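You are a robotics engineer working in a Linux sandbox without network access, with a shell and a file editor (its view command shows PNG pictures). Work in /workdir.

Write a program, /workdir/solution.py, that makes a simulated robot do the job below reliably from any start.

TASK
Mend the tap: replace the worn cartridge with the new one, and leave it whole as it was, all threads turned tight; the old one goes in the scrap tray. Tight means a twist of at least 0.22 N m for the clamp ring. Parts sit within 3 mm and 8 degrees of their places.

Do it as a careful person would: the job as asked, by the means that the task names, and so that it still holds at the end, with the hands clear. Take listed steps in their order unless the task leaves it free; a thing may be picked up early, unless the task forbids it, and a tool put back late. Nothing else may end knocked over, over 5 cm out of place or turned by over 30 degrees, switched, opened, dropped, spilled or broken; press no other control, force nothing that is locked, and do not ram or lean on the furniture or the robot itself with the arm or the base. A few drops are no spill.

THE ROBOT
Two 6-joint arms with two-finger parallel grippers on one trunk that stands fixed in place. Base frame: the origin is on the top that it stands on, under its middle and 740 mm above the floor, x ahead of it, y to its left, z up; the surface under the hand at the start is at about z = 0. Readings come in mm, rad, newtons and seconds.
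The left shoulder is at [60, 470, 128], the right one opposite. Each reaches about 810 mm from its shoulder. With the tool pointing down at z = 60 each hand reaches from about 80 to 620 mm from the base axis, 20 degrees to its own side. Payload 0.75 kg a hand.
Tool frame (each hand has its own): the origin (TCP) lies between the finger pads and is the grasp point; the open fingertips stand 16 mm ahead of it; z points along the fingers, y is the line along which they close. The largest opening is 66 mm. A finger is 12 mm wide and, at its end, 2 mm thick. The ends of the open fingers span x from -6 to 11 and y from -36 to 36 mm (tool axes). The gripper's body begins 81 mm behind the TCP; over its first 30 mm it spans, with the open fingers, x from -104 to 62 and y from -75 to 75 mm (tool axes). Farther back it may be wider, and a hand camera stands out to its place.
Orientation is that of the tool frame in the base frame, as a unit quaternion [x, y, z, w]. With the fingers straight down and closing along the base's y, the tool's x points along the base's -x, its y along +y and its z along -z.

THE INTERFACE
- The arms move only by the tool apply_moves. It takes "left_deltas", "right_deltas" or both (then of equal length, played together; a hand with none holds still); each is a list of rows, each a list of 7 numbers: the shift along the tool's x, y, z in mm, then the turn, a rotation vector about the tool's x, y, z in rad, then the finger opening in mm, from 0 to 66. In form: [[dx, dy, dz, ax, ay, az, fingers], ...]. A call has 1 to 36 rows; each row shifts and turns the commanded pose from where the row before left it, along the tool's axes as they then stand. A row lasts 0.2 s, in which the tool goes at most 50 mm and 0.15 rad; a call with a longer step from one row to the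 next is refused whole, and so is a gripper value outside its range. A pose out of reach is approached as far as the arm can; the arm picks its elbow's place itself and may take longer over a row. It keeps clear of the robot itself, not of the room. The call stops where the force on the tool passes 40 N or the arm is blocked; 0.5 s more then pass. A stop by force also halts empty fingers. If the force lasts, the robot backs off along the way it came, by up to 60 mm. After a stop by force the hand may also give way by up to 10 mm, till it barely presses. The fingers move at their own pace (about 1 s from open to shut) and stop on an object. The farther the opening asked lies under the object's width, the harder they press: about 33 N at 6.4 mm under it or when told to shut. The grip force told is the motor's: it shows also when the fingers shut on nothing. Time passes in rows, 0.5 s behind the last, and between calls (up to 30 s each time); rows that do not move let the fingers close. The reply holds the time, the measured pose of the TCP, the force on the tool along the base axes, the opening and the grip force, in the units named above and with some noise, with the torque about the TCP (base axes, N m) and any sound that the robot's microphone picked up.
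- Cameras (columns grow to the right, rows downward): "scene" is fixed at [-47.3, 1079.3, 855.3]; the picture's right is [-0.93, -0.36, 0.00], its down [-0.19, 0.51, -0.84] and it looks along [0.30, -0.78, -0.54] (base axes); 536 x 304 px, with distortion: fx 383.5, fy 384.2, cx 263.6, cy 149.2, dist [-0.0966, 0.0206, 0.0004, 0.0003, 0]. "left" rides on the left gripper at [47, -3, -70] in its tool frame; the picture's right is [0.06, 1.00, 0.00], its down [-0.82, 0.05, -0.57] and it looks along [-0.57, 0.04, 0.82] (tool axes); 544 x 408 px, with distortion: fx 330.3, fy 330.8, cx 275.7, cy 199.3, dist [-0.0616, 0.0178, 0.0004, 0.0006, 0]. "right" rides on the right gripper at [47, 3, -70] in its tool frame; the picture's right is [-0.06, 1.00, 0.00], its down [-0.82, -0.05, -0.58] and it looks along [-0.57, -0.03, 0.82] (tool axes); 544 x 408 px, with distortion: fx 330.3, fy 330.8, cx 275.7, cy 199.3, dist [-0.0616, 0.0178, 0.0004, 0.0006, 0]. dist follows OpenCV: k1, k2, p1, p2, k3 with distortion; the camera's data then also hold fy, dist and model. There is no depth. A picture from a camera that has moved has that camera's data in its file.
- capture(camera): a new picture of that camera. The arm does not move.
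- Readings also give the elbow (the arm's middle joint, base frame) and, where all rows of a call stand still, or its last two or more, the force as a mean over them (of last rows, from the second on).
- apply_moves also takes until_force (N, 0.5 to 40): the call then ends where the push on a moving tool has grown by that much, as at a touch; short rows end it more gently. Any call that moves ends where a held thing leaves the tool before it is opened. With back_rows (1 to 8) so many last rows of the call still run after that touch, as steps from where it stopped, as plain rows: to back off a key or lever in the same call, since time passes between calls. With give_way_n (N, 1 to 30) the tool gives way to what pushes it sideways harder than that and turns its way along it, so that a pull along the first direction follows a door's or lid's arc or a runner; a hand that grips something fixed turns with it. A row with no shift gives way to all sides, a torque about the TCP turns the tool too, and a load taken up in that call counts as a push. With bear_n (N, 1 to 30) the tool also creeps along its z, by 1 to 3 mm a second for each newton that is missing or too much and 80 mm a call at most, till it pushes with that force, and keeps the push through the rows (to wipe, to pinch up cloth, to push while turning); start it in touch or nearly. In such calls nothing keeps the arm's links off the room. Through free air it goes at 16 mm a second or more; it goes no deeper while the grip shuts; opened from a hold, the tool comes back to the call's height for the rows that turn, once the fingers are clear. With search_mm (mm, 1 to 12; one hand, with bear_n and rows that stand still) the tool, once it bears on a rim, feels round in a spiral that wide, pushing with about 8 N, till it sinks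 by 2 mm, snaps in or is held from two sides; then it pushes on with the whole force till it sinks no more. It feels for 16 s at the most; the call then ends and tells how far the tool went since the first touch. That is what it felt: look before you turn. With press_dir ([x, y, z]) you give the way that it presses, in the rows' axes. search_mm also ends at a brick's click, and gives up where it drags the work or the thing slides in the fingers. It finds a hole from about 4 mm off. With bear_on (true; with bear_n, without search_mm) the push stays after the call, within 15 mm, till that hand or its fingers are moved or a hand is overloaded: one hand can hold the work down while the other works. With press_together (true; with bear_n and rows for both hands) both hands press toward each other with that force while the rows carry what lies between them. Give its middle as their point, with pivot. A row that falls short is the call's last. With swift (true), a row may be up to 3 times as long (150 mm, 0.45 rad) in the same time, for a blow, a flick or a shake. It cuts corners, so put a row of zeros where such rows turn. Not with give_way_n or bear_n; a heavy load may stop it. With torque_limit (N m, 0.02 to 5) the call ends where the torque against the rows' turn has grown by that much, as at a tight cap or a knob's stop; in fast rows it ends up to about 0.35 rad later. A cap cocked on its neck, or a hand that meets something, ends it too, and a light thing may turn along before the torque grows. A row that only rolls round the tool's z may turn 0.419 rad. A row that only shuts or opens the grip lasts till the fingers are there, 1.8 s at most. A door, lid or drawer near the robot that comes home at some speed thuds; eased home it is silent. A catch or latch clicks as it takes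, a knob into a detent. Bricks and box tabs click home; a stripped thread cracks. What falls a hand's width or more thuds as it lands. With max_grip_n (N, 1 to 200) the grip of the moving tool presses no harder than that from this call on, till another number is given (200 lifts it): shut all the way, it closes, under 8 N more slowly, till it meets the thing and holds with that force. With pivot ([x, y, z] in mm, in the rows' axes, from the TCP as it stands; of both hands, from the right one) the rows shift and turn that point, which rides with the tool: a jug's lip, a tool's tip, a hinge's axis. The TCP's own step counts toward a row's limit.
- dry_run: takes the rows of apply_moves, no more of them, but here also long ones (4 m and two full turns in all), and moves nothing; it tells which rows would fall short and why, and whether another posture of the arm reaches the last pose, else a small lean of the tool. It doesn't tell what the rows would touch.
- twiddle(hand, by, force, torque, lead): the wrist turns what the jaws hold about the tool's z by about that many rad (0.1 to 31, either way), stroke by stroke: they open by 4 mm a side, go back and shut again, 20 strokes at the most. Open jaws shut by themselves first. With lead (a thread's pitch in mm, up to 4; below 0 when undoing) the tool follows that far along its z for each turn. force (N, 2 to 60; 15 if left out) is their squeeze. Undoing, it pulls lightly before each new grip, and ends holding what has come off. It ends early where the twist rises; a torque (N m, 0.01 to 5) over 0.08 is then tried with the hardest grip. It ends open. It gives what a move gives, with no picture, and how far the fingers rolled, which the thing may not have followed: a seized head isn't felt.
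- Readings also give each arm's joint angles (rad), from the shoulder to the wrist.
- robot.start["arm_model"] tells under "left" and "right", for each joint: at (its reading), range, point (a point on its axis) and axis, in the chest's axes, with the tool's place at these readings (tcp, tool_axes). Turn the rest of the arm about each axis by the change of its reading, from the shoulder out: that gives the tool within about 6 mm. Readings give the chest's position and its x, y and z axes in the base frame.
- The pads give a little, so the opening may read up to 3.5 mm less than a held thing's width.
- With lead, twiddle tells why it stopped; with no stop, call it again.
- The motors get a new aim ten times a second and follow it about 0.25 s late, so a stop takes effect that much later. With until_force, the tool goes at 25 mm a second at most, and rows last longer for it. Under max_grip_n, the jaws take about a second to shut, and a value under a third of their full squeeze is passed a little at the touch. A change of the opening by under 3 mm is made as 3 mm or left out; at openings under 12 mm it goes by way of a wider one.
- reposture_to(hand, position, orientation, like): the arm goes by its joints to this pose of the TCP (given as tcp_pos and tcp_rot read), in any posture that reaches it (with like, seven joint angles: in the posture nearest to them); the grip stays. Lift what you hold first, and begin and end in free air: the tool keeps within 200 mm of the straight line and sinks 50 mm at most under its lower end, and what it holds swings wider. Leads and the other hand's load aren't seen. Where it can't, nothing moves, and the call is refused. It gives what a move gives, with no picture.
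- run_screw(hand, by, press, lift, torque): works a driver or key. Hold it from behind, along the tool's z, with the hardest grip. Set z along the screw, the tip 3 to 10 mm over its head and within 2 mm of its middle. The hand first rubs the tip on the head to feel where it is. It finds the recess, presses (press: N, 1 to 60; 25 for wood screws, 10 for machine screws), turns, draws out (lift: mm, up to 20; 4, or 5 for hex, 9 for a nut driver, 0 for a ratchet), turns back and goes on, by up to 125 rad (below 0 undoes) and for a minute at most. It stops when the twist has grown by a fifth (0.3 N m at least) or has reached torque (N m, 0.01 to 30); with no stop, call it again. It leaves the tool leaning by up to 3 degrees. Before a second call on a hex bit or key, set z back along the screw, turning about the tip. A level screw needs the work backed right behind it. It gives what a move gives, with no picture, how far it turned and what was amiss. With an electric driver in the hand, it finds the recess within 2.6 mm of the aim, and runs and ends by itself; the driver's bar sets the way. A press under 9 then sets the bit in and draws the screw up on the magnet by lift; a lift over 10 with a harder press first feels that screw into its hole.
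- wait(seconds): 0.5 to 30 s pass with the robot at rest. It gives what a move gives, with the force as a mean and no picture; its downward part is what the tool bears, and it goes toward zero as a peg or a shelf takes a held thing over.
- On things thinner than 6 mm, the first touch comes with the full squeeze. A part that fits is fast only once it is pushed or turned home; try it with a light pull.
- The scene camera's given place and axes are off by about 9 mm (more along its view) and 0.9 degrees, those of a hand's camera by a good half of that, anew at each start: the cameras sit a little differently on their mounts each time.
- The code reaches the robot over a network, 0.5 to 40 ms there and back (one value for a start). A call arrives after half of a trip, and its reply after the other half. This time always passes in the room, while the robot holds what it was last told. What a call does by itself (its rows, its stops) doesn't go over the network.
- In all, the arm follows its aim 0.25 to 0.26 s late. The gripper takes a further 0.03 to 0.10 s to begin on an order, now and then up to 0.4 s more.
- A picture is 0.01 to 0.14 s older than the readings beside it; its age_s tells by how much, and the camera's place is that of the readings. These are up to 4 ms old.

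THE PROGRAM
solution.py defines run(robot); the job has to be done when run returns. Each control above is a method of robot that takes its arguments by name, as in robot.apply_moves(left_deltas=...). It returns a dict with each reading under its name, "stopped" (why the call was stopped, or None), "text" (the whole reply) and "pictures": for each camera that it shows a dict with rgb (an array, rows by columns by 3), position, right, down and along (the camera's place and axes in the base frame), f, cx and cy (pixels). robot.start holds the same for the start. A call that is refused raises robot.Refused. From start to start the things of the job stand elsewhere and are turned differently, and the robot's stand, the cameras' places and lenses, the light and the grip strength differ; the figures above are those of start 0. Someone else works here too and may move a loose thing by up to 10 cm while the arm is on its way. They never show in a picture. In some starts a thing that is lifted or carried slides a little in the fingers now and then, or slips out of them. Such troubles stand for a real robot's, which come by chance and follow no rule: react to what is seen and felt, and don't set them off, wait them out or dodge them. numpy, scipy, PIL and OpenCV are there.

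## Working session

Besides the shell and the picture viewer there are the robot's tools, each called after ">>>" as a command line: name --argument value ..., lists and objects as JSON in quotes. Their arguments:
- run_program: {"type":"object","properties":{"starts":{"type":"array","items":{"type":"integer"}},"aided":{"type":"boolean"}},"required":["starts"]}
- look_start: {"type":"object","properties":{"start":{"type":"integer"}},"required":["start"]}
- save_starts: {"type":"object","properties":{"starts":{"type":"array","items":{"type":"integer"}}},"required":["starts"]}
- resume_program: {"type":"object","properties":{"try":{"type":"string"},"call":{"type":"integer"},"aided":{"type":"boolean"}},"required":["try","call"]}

Start 0 reads:
time_s: 0.0
left_tcp_pos: [255.5, 135.9, 307.7]
left_tcp_rot: [0.002, 1.0, 0.007, -0.003]
left_contact_force: [-0.1, -0.7, -0.1]
left_ft_torque: [-0.01, 0.01, -0.02]
left_width: 65.9
left_gripper_force: 0.1
left_joint angles: [1.042, 0.155, 0.0, 1.103, 0.0, 1.901, 1.038]
left_elbow: [113.1, 378.9, 415.2]
right_tcp_pos: [300.4, -470.6, 324.5]
right_tcp_rot: [0.002, 1.0, -0.002, -0.007]
right_contact_force: [0.1, -0.3, -0.2]
right_ft_torque: [-0.02, -0.02, 0.0]
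right_width: 65.9
right_gripper_force: 0.1
right_joint angles: [0.0, -0.333, 0.0, 1.588, -0.003, 1.901, 0.002]
right_elbow: [17.9, -470.0, 431.0]
chest position: [-0.0, 0.0, 127.9]
chest axes: [[1.0, 0.0, 0.0], [0.0, 1.0, 0.0], [0.0, 0.0, 1.0]]
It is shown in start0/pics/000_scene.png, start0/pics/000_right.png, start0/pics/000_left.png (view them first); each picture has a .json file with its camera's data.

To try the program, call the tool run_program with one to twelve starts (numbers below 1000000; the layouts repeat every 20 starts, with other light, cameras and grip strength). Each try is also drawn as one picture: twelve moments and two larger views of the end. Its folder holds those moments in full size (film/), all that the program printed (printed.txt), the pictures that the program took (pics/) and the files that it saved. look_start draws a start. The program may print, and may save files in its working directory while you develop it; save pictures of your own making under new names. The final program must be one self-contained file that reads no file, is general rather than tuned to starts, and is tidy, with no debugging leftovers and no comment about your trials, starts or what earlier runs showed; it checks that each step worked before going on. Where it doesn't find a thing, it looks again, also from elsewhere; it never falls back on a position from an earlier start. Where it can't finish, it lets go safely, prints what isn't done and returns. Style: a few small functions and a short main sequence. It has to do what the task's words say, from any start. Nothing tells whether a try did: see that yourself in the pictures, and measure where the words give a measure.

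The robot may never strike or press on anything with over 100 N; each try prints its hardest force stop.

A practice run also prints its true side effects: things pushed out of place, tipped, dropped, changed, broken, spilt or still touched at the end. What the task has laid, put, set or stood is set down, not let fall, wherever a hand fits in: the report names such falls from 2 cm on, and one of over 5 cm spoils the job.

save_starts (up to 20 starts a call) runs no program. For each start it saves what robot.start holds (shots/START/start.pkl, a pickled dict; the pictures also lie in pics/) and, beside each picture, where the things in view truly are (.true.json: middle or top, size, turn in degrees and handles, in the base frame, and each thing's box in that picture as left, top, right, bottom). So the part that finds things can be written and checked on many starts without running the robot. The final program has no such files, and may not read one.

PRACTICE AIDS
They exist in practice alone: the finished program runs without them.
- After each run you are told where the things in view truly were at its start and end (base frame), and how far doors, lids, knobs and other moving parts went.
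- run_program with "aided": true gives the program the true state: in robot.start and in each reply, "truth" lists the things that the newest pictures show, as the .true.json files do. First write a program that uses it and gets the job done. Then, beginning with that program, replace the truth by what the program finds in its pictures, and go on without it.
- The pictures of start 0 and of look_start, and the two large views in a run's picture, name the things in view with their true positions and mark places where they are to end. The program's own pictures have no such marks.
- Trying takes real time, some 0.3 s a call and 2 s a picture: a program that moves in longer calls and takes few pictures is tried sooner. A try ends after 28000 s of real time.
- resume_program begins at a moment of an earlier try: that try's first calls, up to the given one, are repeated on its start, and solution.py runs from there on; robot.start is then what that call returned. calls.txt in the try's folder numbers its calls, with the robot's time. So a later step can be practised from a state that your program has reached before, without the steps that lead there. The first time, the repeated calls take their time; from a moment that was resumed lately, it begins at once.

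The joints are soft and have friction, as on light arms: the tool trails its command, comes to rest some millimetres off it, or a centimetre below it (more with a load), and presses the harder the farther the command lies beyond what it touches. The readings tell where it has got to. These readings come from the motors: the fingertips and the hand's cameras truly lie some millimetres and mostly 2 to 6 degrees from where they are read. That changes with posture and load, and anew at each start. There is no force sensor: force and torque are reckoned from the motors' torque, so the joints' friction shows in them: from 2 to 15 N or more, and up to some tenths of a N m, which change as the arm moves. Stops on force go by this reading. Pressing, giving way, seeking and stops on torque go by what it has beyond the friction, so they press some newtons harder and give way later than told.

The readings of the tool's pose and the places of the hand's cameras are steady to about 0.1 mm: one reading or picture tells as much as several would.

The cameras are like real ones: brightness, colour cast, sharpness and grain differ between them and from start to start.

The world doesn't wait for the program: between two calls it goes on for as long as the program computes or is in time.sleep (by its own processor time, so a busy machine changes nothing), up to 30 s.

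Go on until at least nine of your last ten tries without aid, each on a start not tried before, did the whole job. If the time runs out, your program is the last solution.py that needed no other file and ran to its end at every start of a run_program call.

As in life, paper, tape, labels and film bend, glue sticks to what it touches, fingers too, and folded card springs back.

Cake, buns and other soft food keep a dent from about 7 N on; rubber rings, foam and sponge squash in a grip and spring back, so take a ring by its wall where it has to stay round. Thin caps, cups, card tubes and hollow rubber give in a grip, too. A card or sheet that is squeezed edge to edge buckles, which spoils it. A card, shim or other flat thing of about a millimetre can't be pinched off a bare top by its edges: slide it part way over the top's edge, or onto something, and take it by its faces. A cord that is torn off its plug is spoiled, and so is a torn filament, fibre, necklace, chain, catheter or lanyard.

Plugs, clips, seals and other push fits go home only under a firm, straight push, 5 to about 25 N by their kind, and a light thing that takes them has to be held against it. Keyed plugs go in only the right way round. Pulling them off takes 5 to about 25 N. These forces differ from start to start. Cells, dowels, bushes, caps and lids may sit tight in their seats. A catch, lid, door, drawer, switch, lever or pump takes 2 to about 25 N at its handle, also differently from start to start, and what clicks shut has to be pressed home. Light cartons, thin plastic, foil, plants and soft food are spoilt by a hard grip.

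```bash
cd /workdir; ls -laR . | head -50; cat start0/pics/*.json; nproc; free -g
```

```text
.:
total 16
drwxr-xr-x  4 agent agent 4096 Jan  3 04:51 .
drwxr-xr-x 22 root  root  4096 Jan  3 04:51 ..
drwxr-xr-x  2 agent agent 4096 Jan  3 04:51 pics
drwxr-xr-x  3 agent agent 4096 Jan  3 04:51 start0

./pics:
total 8
drwxr-xr-x 2 agent agent 4096 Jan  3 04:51 .
drwxr-xr-x 4 agent agent 4096 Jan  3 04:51 ..

./start0:
total 12
drwxr-xr-x 3 agent agent 4096 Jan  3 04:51 .
drwxr-xr-x 4 agent agent 4096 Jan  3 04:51 ..
drwxr-xr-x 2 agent agent 4096 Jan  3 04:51 pics

./start0/pics:
total 820
drwxr-xr-x 2 agent agent   4096 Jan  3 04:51 .
drwxr-xr-x 3 agent agent   4096 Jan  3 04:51 ..
-rw-r--r-- 1 agent agent    272 Jan  1  1970 000_left.json
-rw-r--r-- 1 agent agent 293676 Jan  1  1970 000_left.png
-rw-r--r-- 1 agent agent    273 Jan  1  1970 000_right.json
-rw-r--r-- 1 agent agent 259083 Jan  1  1970 000_right.png
-rw-r--r-- 1 agent agent    275 Jan  1  1970 000_scene.json
-rw-r--r-- 1 agent agent 258558 Jan  1  1970 000_scene.png
{"position": [208.0, 131.9, 377.8], "right": [-0.057, 0.9983, 0.0151], "down": [0.8208, 0.0382, 0.5699], "along": [0.5683, 0.0448, -0.8215], "f": 330.3, "cx": 275.7, "cy": 199.3, "fy": 330.8, "dist": [-0.0616, 0.0178, 0.0004, 0.0006, 0], "model": "radial", "age_s": 0.048}{"position": [253.5, -467.2, 395.9], "right": [0.0638, 0.998, -0.0032], "down": [0.824, -0.0509, 0.5644], "along": [0.563, -0.0386, -0.8255], "f": 330.3, "cx": 275.7, "cy": 199.3, "fy": 330.8, "dist": [-0.0616, 0.0178, 0.0004, 0.0006, 0], "model": "radial", "age_s": 0.014}{"position": [-47.3, 1079.3, 855.3], "right": [-0.9346, -0.3556, 0.0], "down": [-0.1931, 0.5076, -0.8397], "along": [0.2986, -0.7848, -0.5431], "f": 383.5, "cx": 263.6, "cy": 149.2, "fy": 384.2, "dist": [-0.0966,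 0.0206, 0.0004, 0.0003, 0], "model": "radial", "age_s": 0.018}2
               total        used        free      shared  buff/cache   available
Mem:               3           0           3           0           0           3
Swap:              0           0           0
```

View /workdir/start0/pics/000_scene.png

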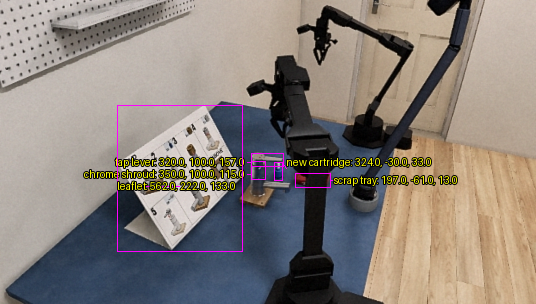

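View /workdir/start0/pics/000_right.png

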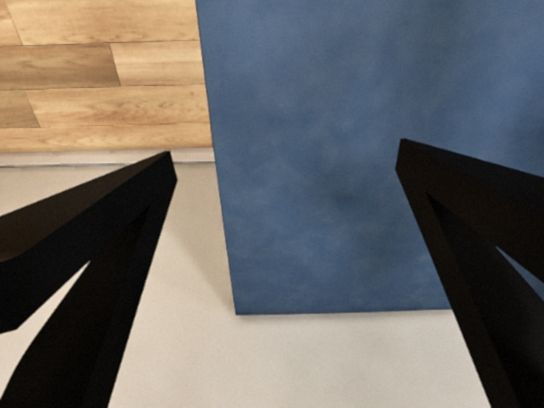

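View /workdir/start0/pics/000_left.png

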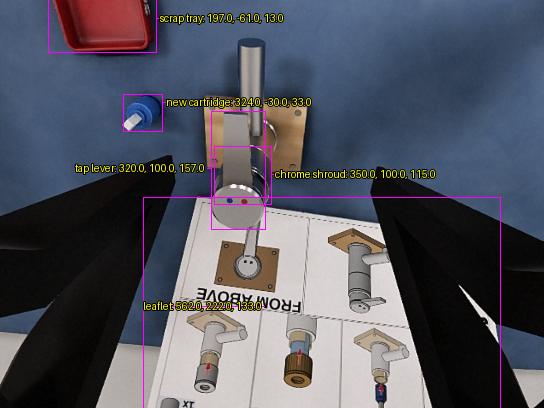

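>>> save_starts --starts '[0,1,2,3,4,5,6,7,8,9,10,11,12,13,14,15,16,17,18,19]'

```text
shots/0: start.pkl, pics/000_scene.true.json, pics/000_right.true.json, pics/000_left.true.json
shots/1: start.pkl, pics/000_scene.true.json, pics/000_right.true.json, pics/000_left.true.json
shots/2: start.pkl, pics/000_scene.true.json, pics/000_right.true.json, pics/000_left.true.json
shots/3: start.pkl, pics/000_scene.true.json, pics/000_right.true.json, pics/000_left.true.json
shots/4: start.pkl, pics/000_scene.true.json, pics/000_right.true.json, pics/000_left.true.json
shots/5: start.pkl, pics/000_scene.true.json, pics/000_right.true.json, pics/000_left.true.json
shots/6: start.pkl, pics/000_scene.true.json, pics/000_right.true.json, pics/000_left.true.json
shots/7: start.pkl, pics/000_scene.true.json, pics/000_right.true.json, pics/000_left.true.json
shots/8: start.pkl, pics/000_scene.true.json, pics/000_right.true.json, pics/000_left.true.json
shots/9: start.pkl, pics/000_scene.true.json, pics/000_right.true.json, pics/000_left.true.json
shots/10: start.pkl, pics/000_scene.true.json, pics/000_right.true.json, pics/000_left.true.json
shots/11: start.pkl, pics/000_scene.true.json, pics/000_right.true.json, pics/000_left.true.json
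shots/12: start.pkl, pics/000_scene.true.json, pics/000_right.true.json, pics/000_left.true.json
shots/13: start.pkl, pics/000_scene.true.json, pics/000_right.true.json, pics/000_left.true.json
shots/14: start.pkl, pics/000_scene.true.json, pics/000_right.true.json, pics/000_left.true.json
shots/15: start.pkl, pics/000_scene.true.json, pics/000_right.true.json, pics/000_left.true.json
shots/16: start.pkl, pics/000_scene.true.json, pics/000_right.true.json, pics/000_left.true.json
shots/17: start.pkl, pics/000_scene.true.json, pics/000_right.true.json, pics/000_left.true.json
shots/18: start.pkl, pics/000_scene.true.json, pics/000_right.true.json, pics/000_left.true.json
shots/19: start.pkl, pics/000_scene.true.json, pics/000_right.true.json, pics/000_left.true.json
```

```bash
cd /workdir; ls shots/0 shots/0/pics; for f in shots/0/pics/*.true.json; do echo $f; cat $f; echo; done; python3 -c "
import pickle
s=pickle.load(open('shots/0/start.pkl','rb'))
for k,v in s.items():
    if k=='pictures':
        for c,p in v.items(): print(c,{a:(b if a!='rgb' else b.shape) for a,b in p.items()})
    else: print(k,v)
"; python3 -c "import cv2,scipy,numpy,sys;print(cv2.__version__,scipy.__version__,numpy.__version__,sys.version)"; pip list 2>/dev/null
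```

```text
shots/0:
pics
start.pkl

shots/0/pics:
000_left.json
000_left.png
000_left.true.json
000_right.json
000_right.png
000_right.true.json
000_scene.json
000_scene.png
000_scene.true.json
shots/0/pics/000_left.true.json
{"time_s": 0.0, "things": [{"name": "new cartridge", "centre": [324.0, -30.0, 33.0], "size": [30.0, 33.0, 66.0], "yaw": 45.0, "tilt": 0, "foot_top_z": [0.0, 67.0], "box": [123, 94, 162, 131]}, {"name": "tap lever", "centre": [320.0, 100.0, 157.0], "size": [44.0, 104.0, 36.0], "yaw": -90.0, "tilt": 2, "foot_top_z": [137.0, 177.0], "box": [211, 111, 265, 229]}, {"name": "chrome shroud", "centre": [350.0, 100.0, 115.0], "size": [49.0, 49.0, 46.0], "yaw": -90.0, "tilt": 0, "foot_top_z": [92.0, 138.0], "box": [214, 146, 271, 204]}, {"name": "scrap tray", "centre": [197.0, -61.0, 13.0], "size": [120.0, 90.0, 25.0], "yaw": -176.0, "tilt": 0, "foot_top_z": [0.0, 25.0], "box": [48, -14, 156, 52]}, {"name": "leaflet", "centre": [562.0, 222.0, 133.0], "size": [420.0, 193.0, 265.0], "yaw": -95.0, "tilt": 0, "foot_top_z": [0.0, 265.0], "box": [143, 197, 500, 413]}]}
shots/0/pics/000_right.true.json
{"time_s": 0.0, "things": [{"name": "new cartridge", "centre": [324.0, -30.0, 33.0], "size": [30.0, 33.0, 66.0], "yaw": 45.0, "tilt": 0, "foot_top_z": [0.0, 67.0]}, {"name": "tap lever", "centre": [320.0, 100.0, 157.0], "size": [44.0, 104.0, 36.0], "yaw": -90.0, "tilt": 2, "foot_top_z": [137.0, 177.0]}, {"name": "chrome shroud", "centre": [350.0, 100.0, 115.0], "size": [49.0, 49.0, 46.0], "yaw": -90.0, "tilt": 0, "foot_top_z": [92.0, 138.0]}, {"name": "scrap tray", "centre": [197.0, -61.0, 13.0], "size": [120.0, 90.0, 25.0], "yaw": -176.0, "tilt": 0, "foot_top_z": [0.0, 25.0]}, {"name": "leaflet", "centre": [562.0, 222.0, 133.0], "size": [420.0, 193.0, 265.0], "yaw":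 -95.0, "tilt": 0, "foot_top_z": [0.0, 265.0]}]}
shots/0/pics/000_scene.true.json
{"time_s": 0.0, "things": [{"name": "new cartridge", "centre": [324.0, -30.0, 33.0], "size": [30.0, 33.0, 66.0], "yaw": 45.0, "tilt": 0, "foot_top_z": [0.0, 67.0], "box": [274, 162, 282, 180]}, {"name": "tap lever", "centre": [320.0, 100.0, 157.0], "size": [44.0, 104.0, 36.0], "yaw": -90.0, "tilt": 2, "foot_top_z": [137.0, 177.0], "box": [251, 153, 283, 166]}, {"name": "chrome shroud", "centre": [350.0, 100.0, 115.0], "size": [49.0, 49.0, 46.0], "yaw": -90.0, "tilt": 0, "foot_top_z": [92.0, 138.0], "box": [251, 161, 265, 179]}, {"name": "scrap tray", "centre": [197.0, -61.0, 13.0], "size": [120.0, 90.0, 25.0], "yaw": -176.0, "tilt": 0, "foot_top_z": [0.0, 25.0], "box": [295, 173, 330, 187]}, {"name": "leaflet", "centre": [562.0, 222.0, 133.0], "size": [420.0, 193.0, 265.0], "yaw": -95.0, "tilt": 0, "foot_top_z": [0.0, 265.0], "box": [117, 105, 242, 251]}]}
stopped None
text time_s: 0.0
left_tcp_pos: [255.5, 135.9, 307.7]
left_tcp_rot: [0.002, 1.0, 0.007, -0.003]
left_contact_force: [-0.1, -0.7, -0.1]
left_ft_torque: [-0.01, 0.01, -0.02]
left_width: 65.9
left_gripper_force: 0.1
left_joint angles: [1.042, 0.155, 0.0, 1.103, 0.0, 1.901, 1.038]
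left_elbow: [113.1, 378.9, 415.2]
right_tcp_pos: [300.4, -470.6, 324.5]
right_tcp_rot: [0.002, 1.0, -0.002, -0.007]
right_contact_force: [0.1, -0.3, -0.2]
right_ft_torque: [-0.02, -0.02, 0.0]
right_width: 65.9
right_gripper_force: 0.1
right_joint angles: [0.0, -0.333, 0.0, 1.588, -0.003, 1.901, 0.002]
right_elbow: [17.9, -470.0, 431.0]
chest position: [-0.0, 0.0, 127.9]
chest axes: [[1.0, 0.0, 0.0], [0.0, 1.0, 0.0], [0.0, 0.0, 1.0]]
time_s 0.0
left_tcp_pos [255.5, 135.9, 307.7]
left_tcp_rot [0.002, 1.0, 0.007, -0.003]
left_contact_force [-0.1, -0.7, -0.1]
left_ft_torque [-0.01, 0.01, -0.02]
left_width 65.9
left_gripper_force 0.1
left_joint angles [1.042, 0.155, 0.0, 1.103, 0.0, 1.901, 1.038]
left_elbow [113.1, 378.9, 415.2]
right_tcp_pos [300.4, -470.6, 324.5]
right_tcp_rot [0.002, 1.0, -0.002, -0.007]
right_contact_force [0.1, -0.3, -0.2]
right_ft_torque [-0.02, -0.02, 0.0]
right_width 65.9
right_gripper_force 0.1
right_joint angles [0.0, -0.333, 0.0, 1.588, -0.003, 1.901, 0.002]
right_elbow [17.9, -470.0, 431.0]
chest position [-0.0, 0.0, 127.9]
chest axes [[1.0, 0.0, 0.0], [0.0, 1.0, 0.0], [0.0, 0.0, 1.0]]
scene {'position': array([ -47.3, 1079.3,  855.3]), 'right': array([-0.9346, -0.3556,  0.    ]), 'down': array([-0.1931,  0.5076, -0.8397]), 'along': array([ 0.2986, -0.7848, -0.5431]), 'f': 383.5, 'cx': 263.6, 'cy': 149.2, 'fy': 384.2, 'dist': array([-0.0966,  0.0206,  0.0004,  0.0003,  0.    ]), 'model': 'radial', 'age_s': 0.018, 'rgb': (304, 536, 3)}
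right {'position': array([ 253.5, -467.2,  395.9]), 'right': array([ 0.0638,  0.998 , -0.0032]), 'down': array([ 0.824 , -0.0509,  0.5644]), 'along': array([ 0.563 , -0.0386, -0.8255]), 'f': 330.3, 'cx': 275.7, 'cy': 199.3, 'fy': 330.8, 'dist': array([-0.0616,  0.0178,  0.0004,  0.0006,  0.    ]), 'model': 'radial', 'age_s': 0.014, 'rgb': (408, 544, 3)}
left {'position': array([208. , 131.9, 377.8]), 'right': array([-0.057 ,  0.9983,  0.0151]), 'down': array([0.8208, 0.0382, 0.5699]), 'along': array([ 0.5683,  0.0448, -0.8215]), 'f': 330.3, 'cx': 275.7, 'cy': 199.3, 'fy': 330.8, 'dist': array([-0.0616,  0.0178,  0.0004,  0.0006,  0.    ]), 'model': 'radial', 'age_s': 0.048, 'rgb': (408, 544, 3)}
arm_model {'left': {'at': [1.04161, 0.15446, 0.00017, 1.10392, 0.0, 1.89997, 1.03812], 'range': [[-3.05433, 3.05433], [-1.81514, 1.22173], [0.0, 0.0], [0.03491, 3.10669], [-3.05433, 3.05433], [-1.8326, 2.19911], [-3.05433, 3.05433]], 'point': [[60.0, 470.0, -48.0], [60.0, 470.0, 0.0], [60.0, 470.0, 0.0], [113.0, 379.4, 287.3], [209.1, 215.1, 348.8], [257.1, 132.9, 379.5], [256.2, 134.4, 274.8]], 'axis': [[0.0, 0.0, -1.0], [0.8633, 0.5048, 0.0], [0.0, 0.0, 0.0], [0.8633, 0.5048, 0.0], [-0.4803, 0.8215, -0.3074], [0.8633, 0.5048, 0.0], [0.0085, -0.0145, 0.9999]], 'slides': [False, False, False, False, False, False, False], 'tcp': [255.5, 135.8, 179.8], 'tool_axes': [[-1.0, 0.0028, 0.0077], [0.0029, 0.9999, 0.0145], [-0.0077, 0.0145, -0.9999]]}, 'right': {'at': [-0.0007, -0.33388, 0.0, 1.58842, -0.00279, 1.90154, 0.00157], 'range': [[-3.05433, 3.05433], [-1.81514, 1.22173], [0.0, 0.0], [0.03491, 3.10669], [-3.05433, 3.05433], [-1.8326, 2.19911], [-3.05433, 3.05433]], 'point': [[60.0, -470.0, -48.0], [60.0, -470.0, 0.0], [60.0, -470.0, 0.0], [17.9, -470.0, 303.0], [208.0, -470.1, 365.2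], [303.0, -470.2, 396.3], [301.5, -470.5, 291.6]], 'axis': [[0.0, 0.0, 1.0], [0.0008, 1.0, 0.0], [0.0, 0.0, 0.0], [0.0008, 1.0, 0.0], [0.9504, -0.0007, 0.3111], [0.0016, 1.0, -0.0027], [-0.0143, -0.0026, -0.9999]], 'slides': [False, False, False, False, False, False, False], 'tcp': [300.3, -470.7, 196.6], 'tool_axes': [[-0.9999, 0.0041, 0.0135], [0.004, 1.0, -0.0027], [-0.0135, -0.0027, -0.9999]]}}
4.12.0 1.16.1 2.3.5 3.13.15 (main, Aug  5 2026, 12:25:43) [GCC 15.3.0]
```

```bash
cd /workdir; mkdir -p tmp; cat > tmp/mont.py <<'E'
import sys,cv2,numpy as np
def mont(files,out,cols=4,scale=1.0,labels=None):
    ims=[cv2.imread(f) if isinstance(f,str) else f for f in files]
    ims=[cv2.resize(i,None,fx=scale,fy=scale,interpolation=cv2.INTER_AREA if scale<1 else cv2.INTER_CUBIC) for i in ims]
    h=max(i.shape[0] for i in ims);w=max(i.shape[1] for i in ims)
    rows=(len(ims)+cols-1)//cols
    M=np.zeros((rows*h,cols*w,3),np.uint8)
    for k,i in enumerate(ims):
        i=i.copy()
        cv2.putText(i,str(labels[k] if labels else k),(4,16),0,0.55,(0,255,255),2)
        M[k//cols*h:k//cols*h+i.shape[0],k%cols*w:k%cols*w+i.shape[1]]=i
    cv2.imwrite(out,M)
if __name__=='__main__':
    mont(sys.argv[4:],sys.argv[1],int(sys.argv[2]),float(sys.argv[3]),[f.split('/')[-1][:-4] for f in sys.argv[4:]])
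E
python3 -c "
import sys;sys.path.insert(0,'tmp')
from mont import *
for c in ['scene','left','right']:
    mont([f'shots/{i}/pics/000_{c}.png' for i in range(20)],f'tmp/m_{c}.png',4,0.85)
"
python3 -c "
import json,pickle
for i in range(20):
    s=pickle.load(open(f'shots/{i}/start.pkl','rb'))
    print(i,s['left_tcp_pos'],s['right_tcp_pos'],s['pictures']['scene']['position'],s['chest position'], s['arm_model']['left']['joints'][0] if 'joints' in s['arm_model']['left'] else '')
"
```

```text
0 [255.5, 135.9, 307.7] [300.4, -470.6, 324.5] [ -47.3 1079.3  855.3] [-0.0, 0.0, 127.9] 
1 [301.3, 184.5, 307.9] [300.4, -470.5, 324.4] [ -77.3 -687.7  926.9] [0.0, 0.1, 127.8] 
2 [300.4, 470.7, 328.3] [304.8, -287.0, 333.3] [-169.6 -626.5  693. ] [0.0, 0.1, 128.2] 
3 [305.7, 177.0, 307.7] [274.1, -91.1, 307.0] [-139.8 -482.3  699.5] [-0.1, -0.2, 128.0] 
4 [315.3, 274.9, 308.0] [300.5, -470.0, 324.6] [-403.8 -546.7  802.2] [-0.0, 0.0, 127.9] 
5 [298.6, 189.9, 307.6] [283.9, -56.5, 306.6] [ -57.3  206.4 1085.6] [-0.0, 0.1, 128.1] 
6 [307.1, 175.1, 308.2] [282.3, -60.5, 307.2] [-177.   671.7  836.6] [0.1, -0.1, 127.9] 
7 [308.9, 172.5, 308.2] [281.8, -66.1, 307.0] [225.8 799.6 700.5] [-0.1, 0.1, 127.9] 
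8 [299.7, 187.8, 334.4] [300.3, -469.9, 324.4] [-334.8 -666.3  772.7] [0.1, -0.0, 127.8] 
9 [308.6, 172.1, 307.9] [277.8, -79.2, 307.3] [-177.   632.8  854. ] [-0.2, -0.1, 128.0] 
10 [302.7, 183.1, 308.0] [279.9, -70.9, 307.5] [-313.8 -448.9  785.3] [-0.0, -0.1, 127.7] 
11 [300.9, 470.1, 330.1] [303.1, -288.3, 333.4] [-243.9 -567.6  770. ] [0.1, 0.1, 127.9] 
12 [296.0, 193.7, 308.3] [300.3, -470.2, 324.1] [-329.7 -807.7 1209.3] [-0.0, 0.0, 127.9] 
13 [262.3, 122.4, 307.9] [259.8, -125.0, 307.8] [-420.1 1065.  1277.9] [-0.0, 0.0, 128.1] 
14 [291.0, 201.0, 308.2] [277.6, -78.1, 307.0] [-344.9 -795.8  898.1] [-0.0, -0.1, 128.1] 
15 [277.8, 219.3, 308.3] [300.3, -470.4, 324.2] [-720.6 -797.5  928.3] [-0.1, -0.0, 128.0] 
16 [303.7, 181.4, 307.5] [277.4, -78.9, 306.9] [-203.9 -287.6  915.1] [0.0, -0.3, 127.8] 
17 [263.4, 116.4, 308.2] [299.8, -186.4, 307.7] [-404.2 -404.7  691.3] [-0.0, -0.2, 127.9] 
18 [300.6, 186.2, 307.8] [300.5, -470.0, 324.4] [-313.  -922.8 1024.2] [-0.1, 0.1, 128.1] 
19 [303.7, 181.9, 307.6] [282.0, -61.4, 306.8] [-255.9 -417.5  777.6] [0.2, 0.1, 127.8] 
```

View /workdir/tmp/m_scene.png

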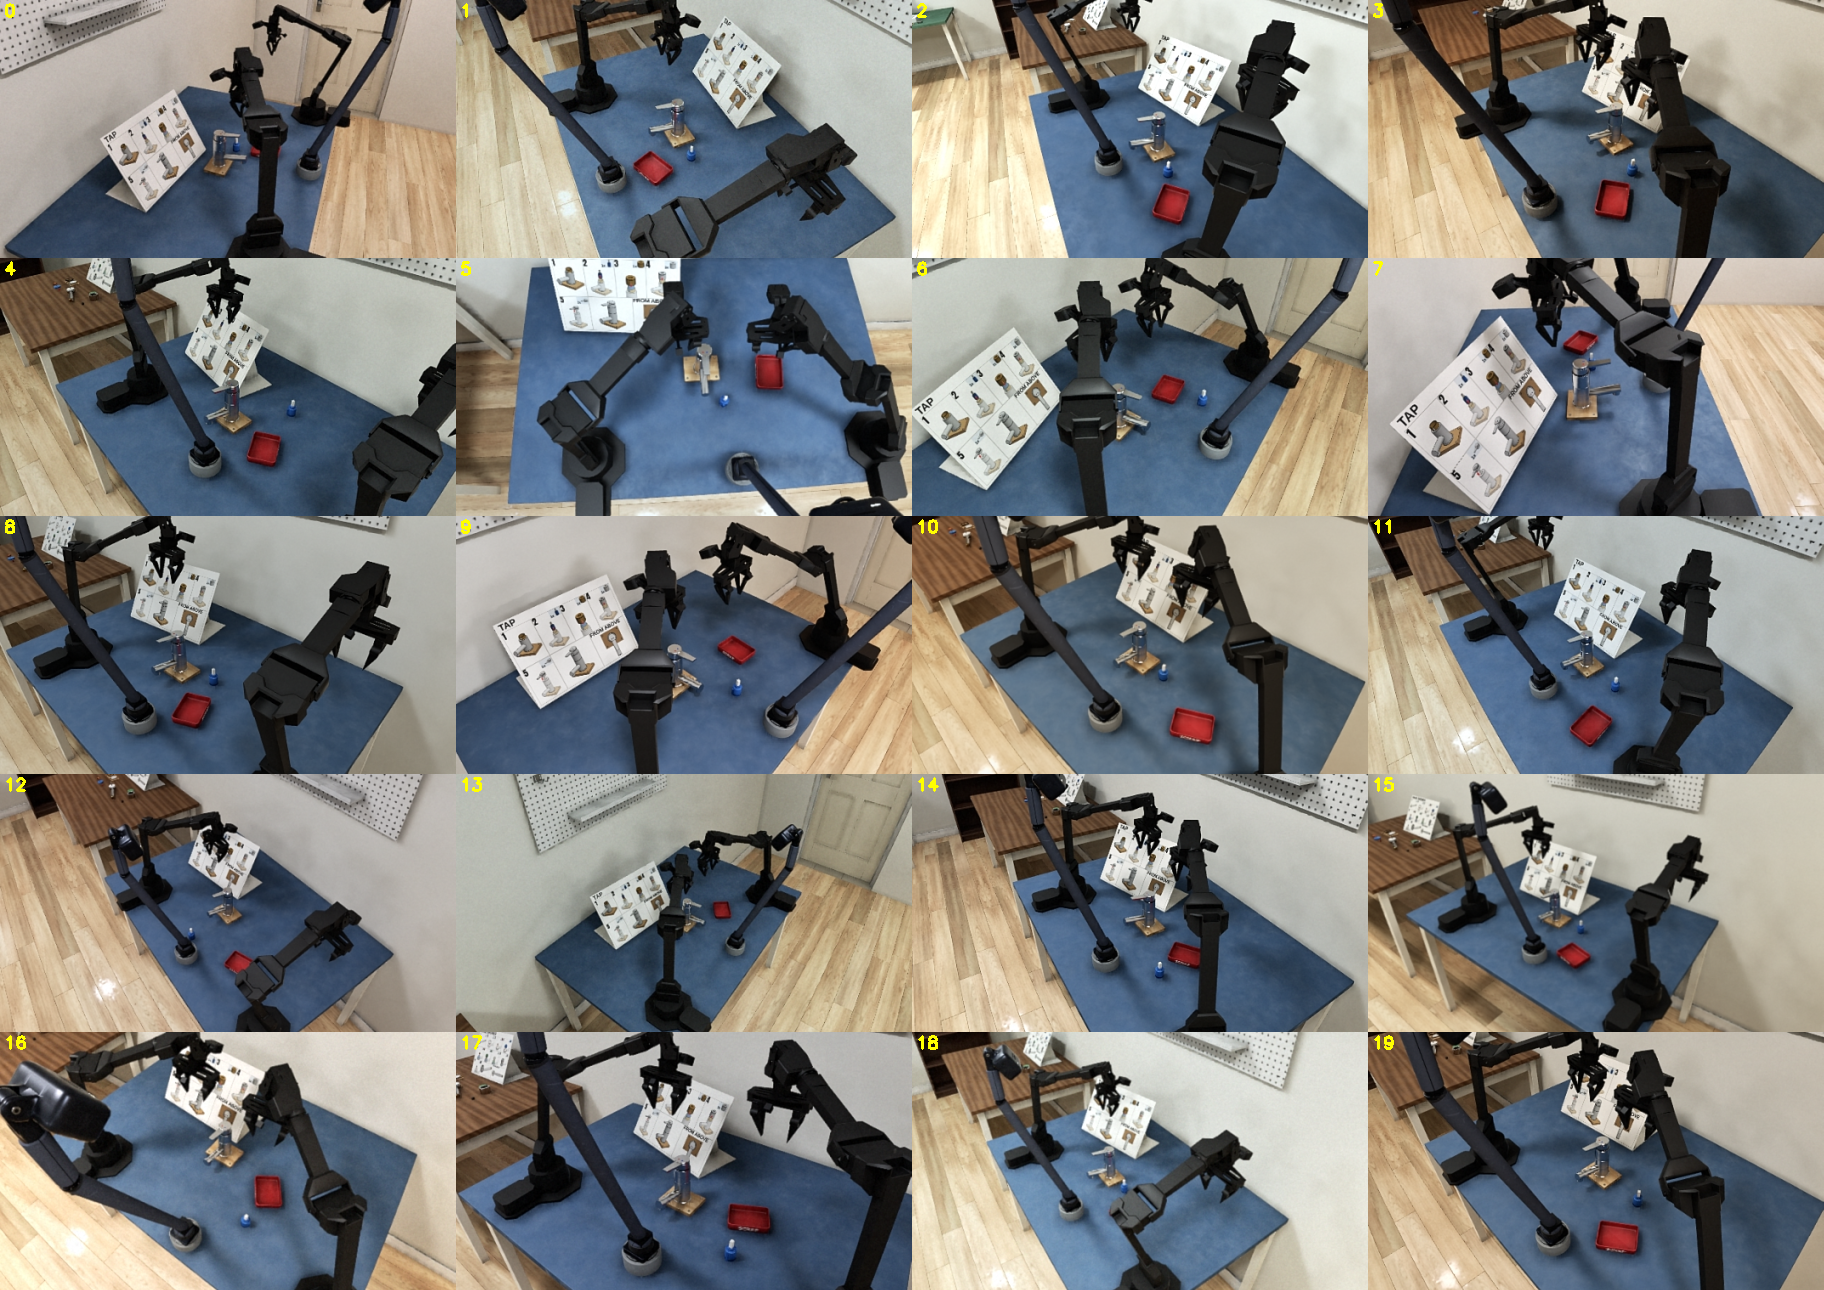

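View /workdir/tmp/m_left.png

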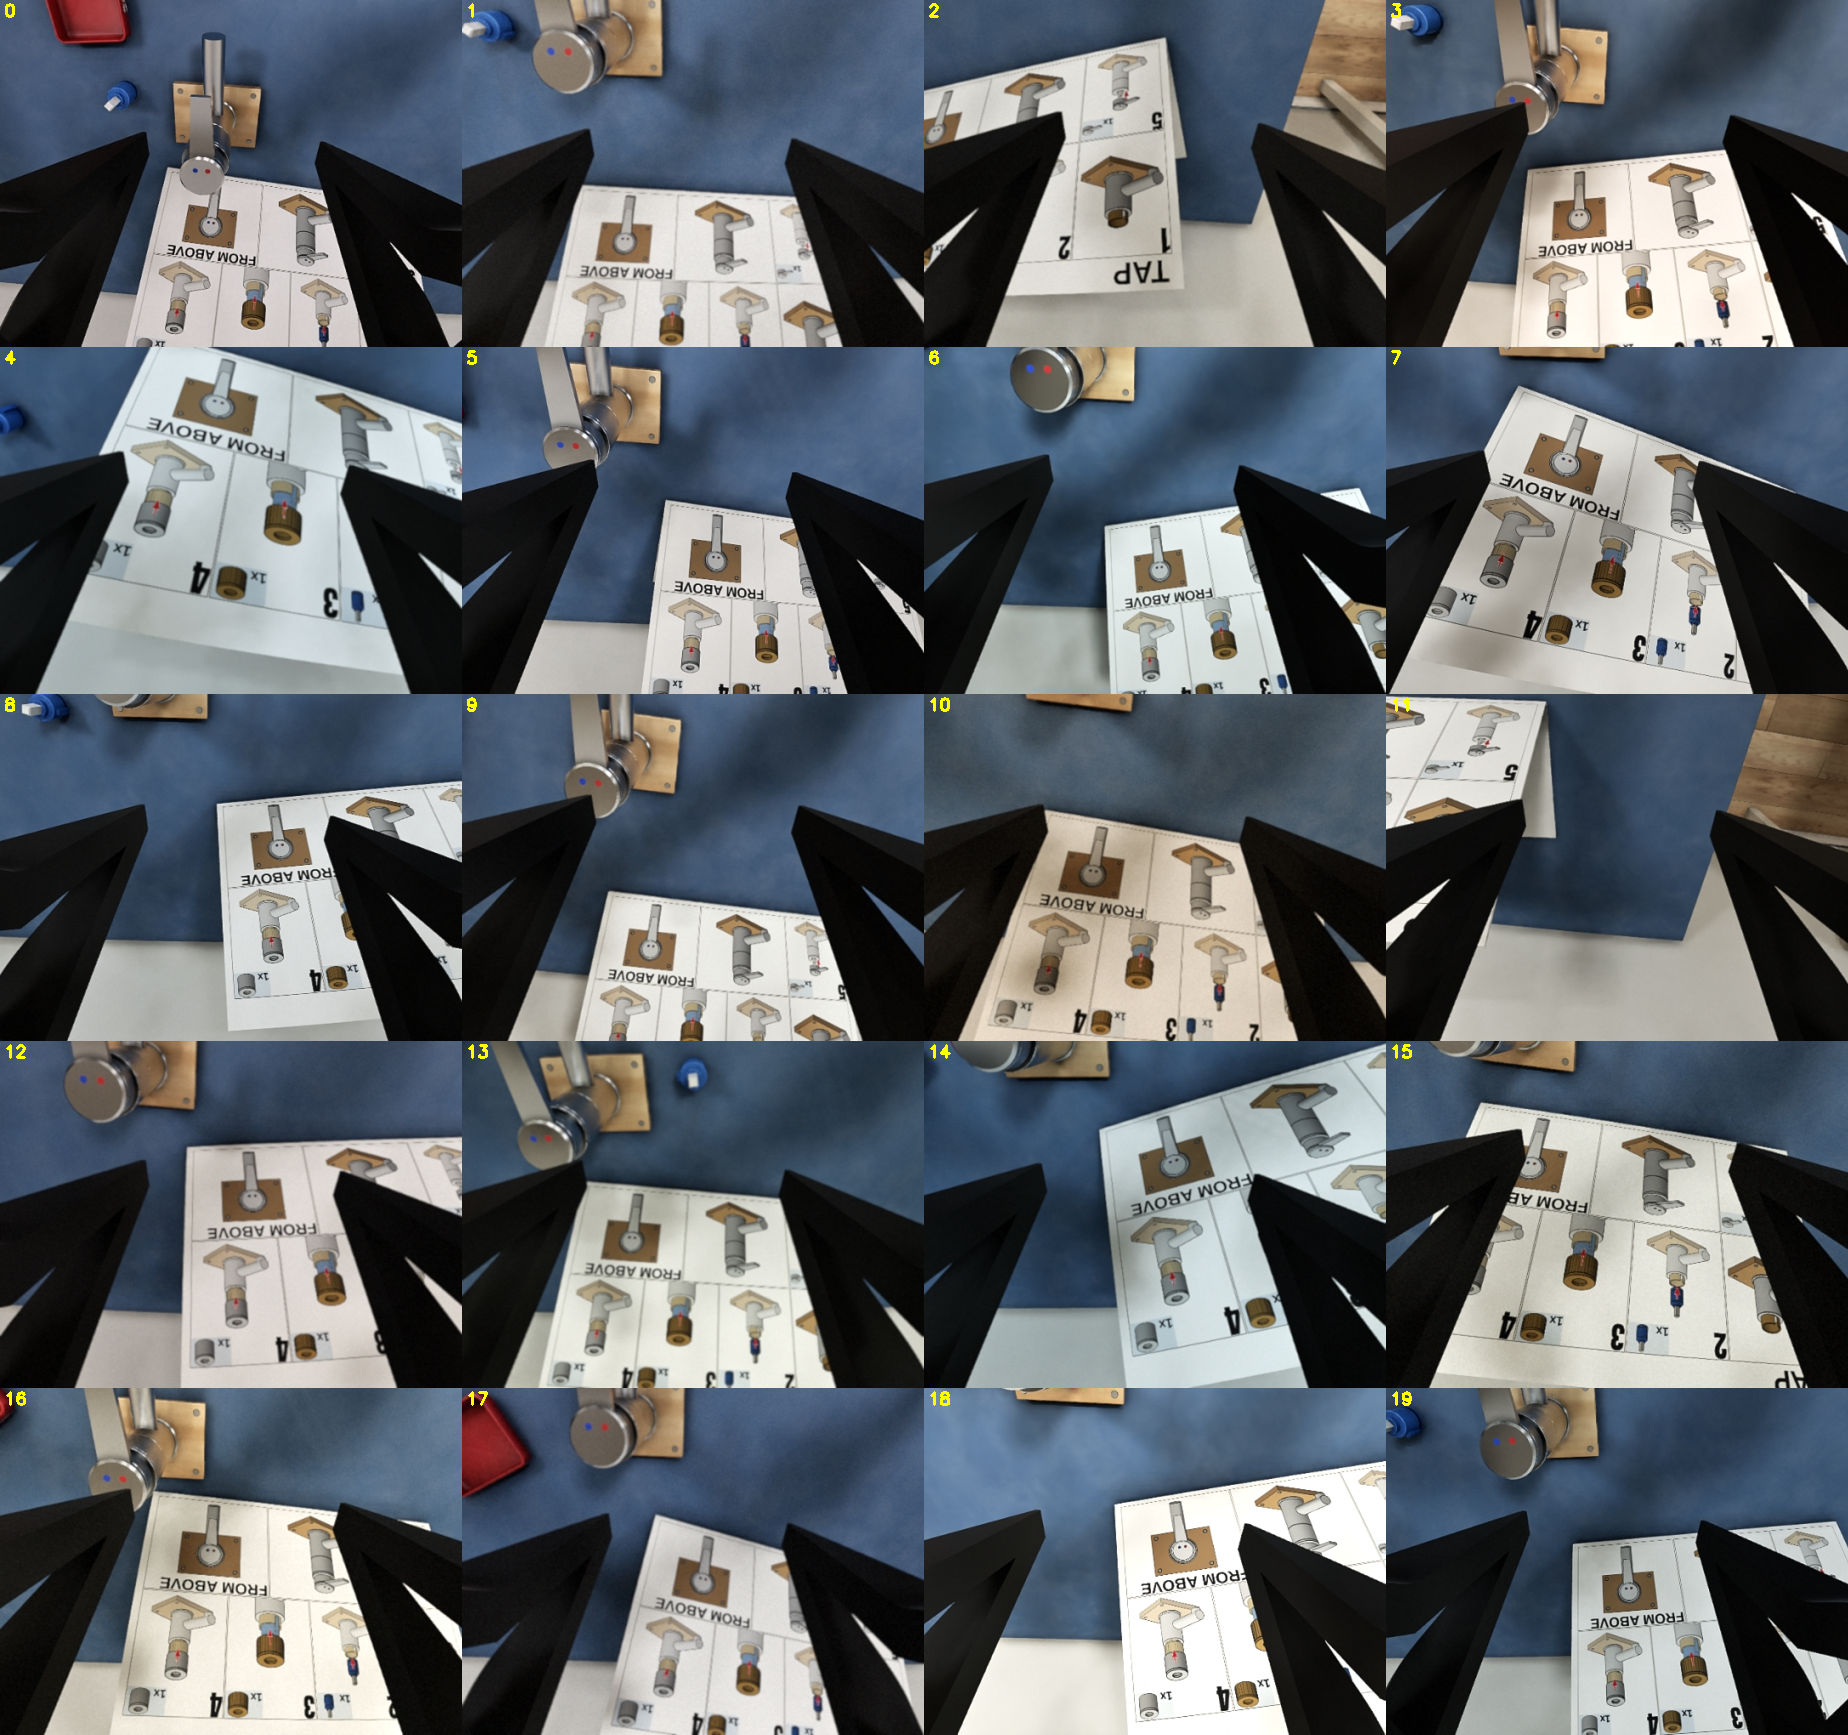

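```bash
cd /workdir; python3 -c "
import json,pickle
for i in range(20):
    t=json.load(open(f'shots/{i}/pics/000_scene.true.json'))['things']
    print(i,' | '.join(f\"{x['name'][:9]} {[int(a) for a in x['centre']]} {[int(a) for a in x['size']]} {int(x['yaw'])}\".replace(', ',',') for x in t))
"
```

```text
0 new cartr [324,-30,33] [30,33,66] 45 | tap lever [320,100,157] [44,104,36] -90 | chrome sh [350,100,115] [49,49,46] -90 | scrap tra [197,-61,13] [120,90,25] -176 | leaflet [562,222,133] [420,193,265] -95Traceback (most recent call last):
  File "<string>", line 5, in <module>
    print(i,' | '.join(f"{x['name'][:9]} {[int(a) for a in x['centre']]} {[int(a) for a in x['size']]} {int(x['yaw'])}".replace(', ',',') for x in t))
            ~~~~~~~~~~^^^^^^^^^^^^^^^^^^^^^^^^^^^^^^^^^^^^^^^^^^^^^^^^^^^^^^^^^^^^^^^^^^^^^^^^^^^^^^^^^^^^^^^^^^^^^^^^^^^^^^^^^^^^^^^^^^^^^^^^^^^^^^^
  File "<string>", line 5, in <genexpr>
    print(i,' | '.join(f"{x['name'][:9]} {[int(a) for a in x['centre']]} {[int(a) for a in x['size']]} {int(x['yaw'])}".replace(', ',',') for x in t))
                                                           ~^^^^^^^^^^
KeyError: 'centre'
```

```bash
cd /workdir; cat shots/1/pics/000_scene.true.json; echo; python3 -c "
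import json,pickle
for i in range(20):
    t=json.load(open(f'shots/{i}/pics/000_scene.true.json'))['things']
    t.sort(key=lambda x:x['name'])
    print(i,' | '.join(f\"{x['name'][:8]} {[int(a) for a in x.get('centre',x.get('top'))]} {[int(a) for a in x['size']] if x['name'][:3] in ('new','chr','cla') else ''} {int(x.get('yaw',0))}\".replace(', ',',') for x in t if 'centre' in x))
"
```

```text
{"time_s": 0.0, "things": [{"name": "new cartridge", "centre": [292.0, -30.0, 33.0], "size": [30.0, 33.0, 66.0], "yaw": 141.0, "tilt": 0, "foot_top_z": [0.0, 67.0], "box": [272, 172, 282, 190]}, {"name": "tap lever", "centre": [270.0, 100.0, 157.0], "size": [44.0, 104.0, 36.0], "yaw": -90.0, "tilt": 2, "foot_top_z": [137.0, 177.0], "box": [234, 116, 268, 132]}, {"name": "chrome shroud", "centre": [300.0, 100.0, 115.0], "size": [49.0, 49.0, 46.0], "yaw": -90.0, "tilt": 0, "foot_top_z": [92.0, 138.0], "box": [252, 126, 269, 144]}, {"name": "scrap tray", "top": [145.0, -19.0, 4.0], "size": [110.0, 80.0], "yaw": -69.0}, {"name": "leaflet", "centre": [630.0, 228.0, 133.0], "size": [420.0, 193.0, 265.0], "yaw": -93.0, "tilt": 0, "foot_top_z": [0.0, 265.0], "box": [278, 18, 384, 152]}, {"name": "scrap tray", "centre": [145.0, -19.0, 13.0], "size": [120.0, 90.0, 25.0], "yaw": -69.0, "tilt": 0, "foot_top_z": [0.0, 25.0], "box": [208, 178, 255, 219]}]}
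0 chrome s [350,100,115] [49,49,46] -90 | leaflet [562,222,133]  -95 | new cart [324,-30,33] [30,33,66] 45 | scrap tr [197,-61,13]  -176 | tap leve [320,100,157]  -90
1 chrome s [300,100,115] [49,49,46] -90 | leaflet [630,228,133]  -93 | new cart [292,-30,33] [30,33,66] 141 | scrap tr [145,-19,13]  -69 | tap leve [270,100,157]  -90
2 chrome s [200,0,115] [49,49,46] -90 | leaflet [474,275,133]  -77 | new cart [171,-132,33] [30,33,66] 35 | scrap tr [117,-246,13]  43 | tap leve [170,0,157]  -90
3 chrome s [350,100,115] [49,49,46] -90 | leaflet [567,270,133]  -79 | new cart [306,-58,33] [30,33,66] 61 | scrap tr [186,-111,13]  44 | tap leve [320,100,157]  -90
4 chrome s [200,100,115] [49,49,46] -90 | leaflet [408,370,133]  -99 | new cart [386,-22,33] [30,33,66] -117 | tap leve [170,100,157]  -90
5 chrome s [350,100,115] [49,49,46] -90 | leaflet [604,371,133]  -96 | new cart [224,34,33] [30,33,66] -104 | scrap tr [322,-135,13]  174 | tap leve [320,100,157]  -90
6 chrome s [300,100,115] [49,49,46] -90 | leaflet [596,342,133]  -77 | new cart [121,-149,33] [30,33,66] 149 | scrap tr [253,-135,13]  100 | tap leve [270,100,157]  -90
7 chrome s [250,100,115] [49,49,46] -90 | leaflet [486,223,133]  -109 | new cart [218,-82,33] [30,33,66] -178 | scrap tr [257,-230,13]  -122 | tap leve [220,100,157]  -90
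8 chrome s [250,100,115] [49,49,46] -90 | leaflet [480,394,133]  -82 | new cart [285,-36,33] [30,33,66] 162 | tap leve [220,100,157]  -90
9 chrome s [350,100,115] [49,49,46] -90 | leaflet [683,272,133]  -92 | new cart [172,-9,33] [30,33,66] 156 | scrap tr [293,-173,13]  176 | tap leve [320,100,157]  -90
10 chrome s [250,100,115] [49,49,46] -90 | leaflet [547,250,133]  -94 | new cart [245,-16,33] [30,33,66] -164 | scrap tr [156,-208,13]  -62 | tap leve [220,100,157]  -90
11 chrome s [200,0,115] [49,49,46] -90 | leaflet [391,172,133]  -86 | new cart [207,-163,33] [30,33,66] 180 | scrap tr [39,-234,13]  12 | tap leve [170,0,157]  -90
12 chrome s [300,100,115] [49,49,46] -90 | leaflet [466,373,133]  -82 | new cart [72,73,33] [30,33,66] -47 | scrap tr [166,-187,13]  -70 | tap leve [270,100,157]  -90
13 chrome s [300,0,115] [49,49,46] -90 | leaflet [547,146,133]  -97 | new cart [275,117,33] [30,33,66] 7 | scrap tr [193,-197,13]  -51 | tap leve [270,0,157]  -90
14 chrome s [250,100,115] [49,49,46] -90 | leaflet [390,371,133]  -73 | new cart [137,-153,33] [30,33,66] 92 | scrap tr [272,-130,13]  -54 | tap leve [220,100,157]  -90
15 chrome s [250,100,115] [49,49,46] -90 | leaflet [448,249,133]  -91 | new cart [245,-54,33] [30,33,66] -175 | tap leve [220,100,157]  -90
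16 chrome s [350,100,115] [49,49,46] -90 | leaflet [527,296,133]  -93 | new cart [153,-130,33] [30,33,66] -9 | scrap tr [297,-129,13]  -146 | tap leve [320,100,157]  -90
17 chrome s [250,50,115] [49,49,46] -90 | leaflet [528,250,133]  -105 | new cart [140,-182,33] [30,33,66] -96 | scrap tr [292,-161,13]  -64 | tap leve [220,50,157]  -90
18 chrome s [250,100,115] [49,49,46] -90 | leaflet [470,373,133]  -77 | new cart [251,-19,33] [30,33,66] -36 | tap leve [220,100,157]  -90
19 chrome s [300,100,115] [49,49,46] -90 | leaflet [565,325,133]  -86 | new cart [293,-78,33] [30,33,66] 125 | scrap tr [143,-126,13]  -53 | tap leve [270,100,157]  -90
```

```bash
cd /workdir; mkdir -p dev; cat > dev/lib0.py <<'E'
import numpy as np, cv2, pickle, time
from scipy.spatial.transform import Rotation as Rot
np.set_printoptions(precision=2, suppress=True, linewidth=160)
DOWN = np.diag([-1., 1., -1.])
def rz(a): return Rot.from_euler('z', a).as_matrix()
def rv(v): return Rot.from_rotvec(v).as_matrix()
def logr(R): return Rot.from_matrix(R).as_rotvec()
def unit(v): v=np.asarray(v,float); return v/np.linalg.norm(v)
class Arm:
    def __init__(s, robot, side):
        s.robot, s.side = robot, side
        s.take(robot.start)
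        s.cp, s.cR = s.p.copy(), s.R.copy()
        s.g = 66.
    def take(s, r):
        s.r = r
        s.p = np.array(r[s.side+'_tcp_pos'], float)
        s.R = Rot.from_quat(r[s.side+'_tcp_rot']).as_matrix()
        s.F = np.array(r[s.side+'_contact_force']); s.T=np.array(r[s.side+'_ft_torque'])
        s.w = r[s.side+'_width']; s.q=np.array(r[s.side+'_joint angles'])
    def rows(s, p, R, g, step=25., turn=0.12, n=None):
        d = logr(s.cR.T @ R)
        n = n or int(max(1, np.ceil(np.linalg.norm(p-s.cp)/step), np.ceil(np.linalg.norm(d)/turn)))
        out=[]; Rk=s.cR
        for k in range(n):
            out.append([*(Rk.T@(p-s.cp)/n), *(d/n), g]); Rk=Rk@rv(d/n)
        return [[float(x) for x in r] for r in out]
    def send(s, rows, **kw):
        for k in range(0,len(rows),36):
            r = s.robot.apply_moves(**{s.side+'_deltas': rows[k:k+36]}, **kw); s.take(r)
            if r['stopped']: print('STOP', r['stopped']); break
        return r
    def go(s, p=None, R=None, g=None, step=25., turn=0.12, hold=0, n=None, **kw):
        p = s.cp if p is None else np.array(p,float); R = s.cR if R is None else R
        if g is not None: s.g=g
        rows = s.rows(p,R,s.g,step,turn,n)+[[0,0,0,0,0,0,s.g]]*hold
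        r = s.send(rows, **kw)
        s.cp, s.cR = p.copy(), R.copy()
        return r
    def show(s, tag=''):
        print(tag, s.side, 't',s.r['time_s'],'p', s.p, 'err', s.p-s.cp, 'rot err', np.degrees(logr(s.R@s.cR.T)), 'F', s.F, 'T', s.T, 'w', s.w, 'gf', s.r[s.side+'_gripper_force'],'q',s.q[[0,1,3,4,5,6]])
    def look(s):
        r=s.robot.capture(camera=s.side); s.take(r); return r['pictures'][s.side]
def cam_pose(arm, eye, target, up=(0,0,1)):
    """tool pose with camera at eye looking at target; picture 'down' is toward up"""
    pic=arm.robot.start['pictures'][arm.side]
    R0=Rot.from_quat(arm.robot.start[arm.side+'_tcp_rot']).as_matrix()
    Rc=R0.T@np.c_[pic['right'],pic['down'],pic['along']]; pc=R0.T@(pic['position']-np.array(arm.robot.start[arm.side+'_tcp_pos']))
    z=unit(np.array(target,float)-eye); x=unit(np.cross(up,z)); y=np.cross(z,x)
    R=Rot.from_matrix(np.c_[x,y,z]@Rc.T).as_matrix()
    return np.array(eye)-R@pc, R
def truth(r):
    for t in r.get('truth',[]) if isinstance(r.get('truth',[]),list) else r['truth']['things']:
        if t['name']!='leaflet': print('   T', {k:v for k,v in t.items() if k not in('box',)})
E
cat > dev/e1.py <<'E'
def run(robot):
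    L,R=Arm(robot,'left'),Arm(robot,'right')
    print([m for m in dir(robot) if not m.startswith('_')])
    r=L.go(hold=2); print(r['text']); print(r.keys(), r['pictures'].keys()); L.show()
    L.go(hold=2); L.show()
    L.go(hold=2); L.show()
    r=robot.capture(camera='left'); print(r['text']); truth(r)
    for eye,t in [((330,240,330),(540,222,133)),((380,320,260),(540,320,150)),((380,140,300),(540,140,150))]:
        L.go(*cam_pose(L,eye,t)); L.show(); L.look()
    L.go((300,100,230),DOWN); L.show(); L.look()
    L.go((350,100,215),DOWN); L.show(); L.look()
    for g in (50,30,12,0):
        L.go(g=g,hold=3); L.show(); L.look()
    L.go(g=66)
    L.go((350,100,215),rz(-np.pi/2)@DOWN); L.show(); L.look()
    L.go((350,200,215),rz(-np.pi/2)@DOWN); L.show(); L.look()
    L.go(*cam_pose(L,(350,260,190),(350,100,100))); L.show(); L.look()
    L.go((300,250,300),DOWN)
    for eye in [(280,-130,140),(270,-140,80),(340,-150,80)]:
        R.go(*cam_pose(R,eye,(324,-30,30))); R.show(); R.look()
    truth(R.r)
E
cat dev/lib0.py dev/e1.py > solution.py
```

```text
(no output)
```

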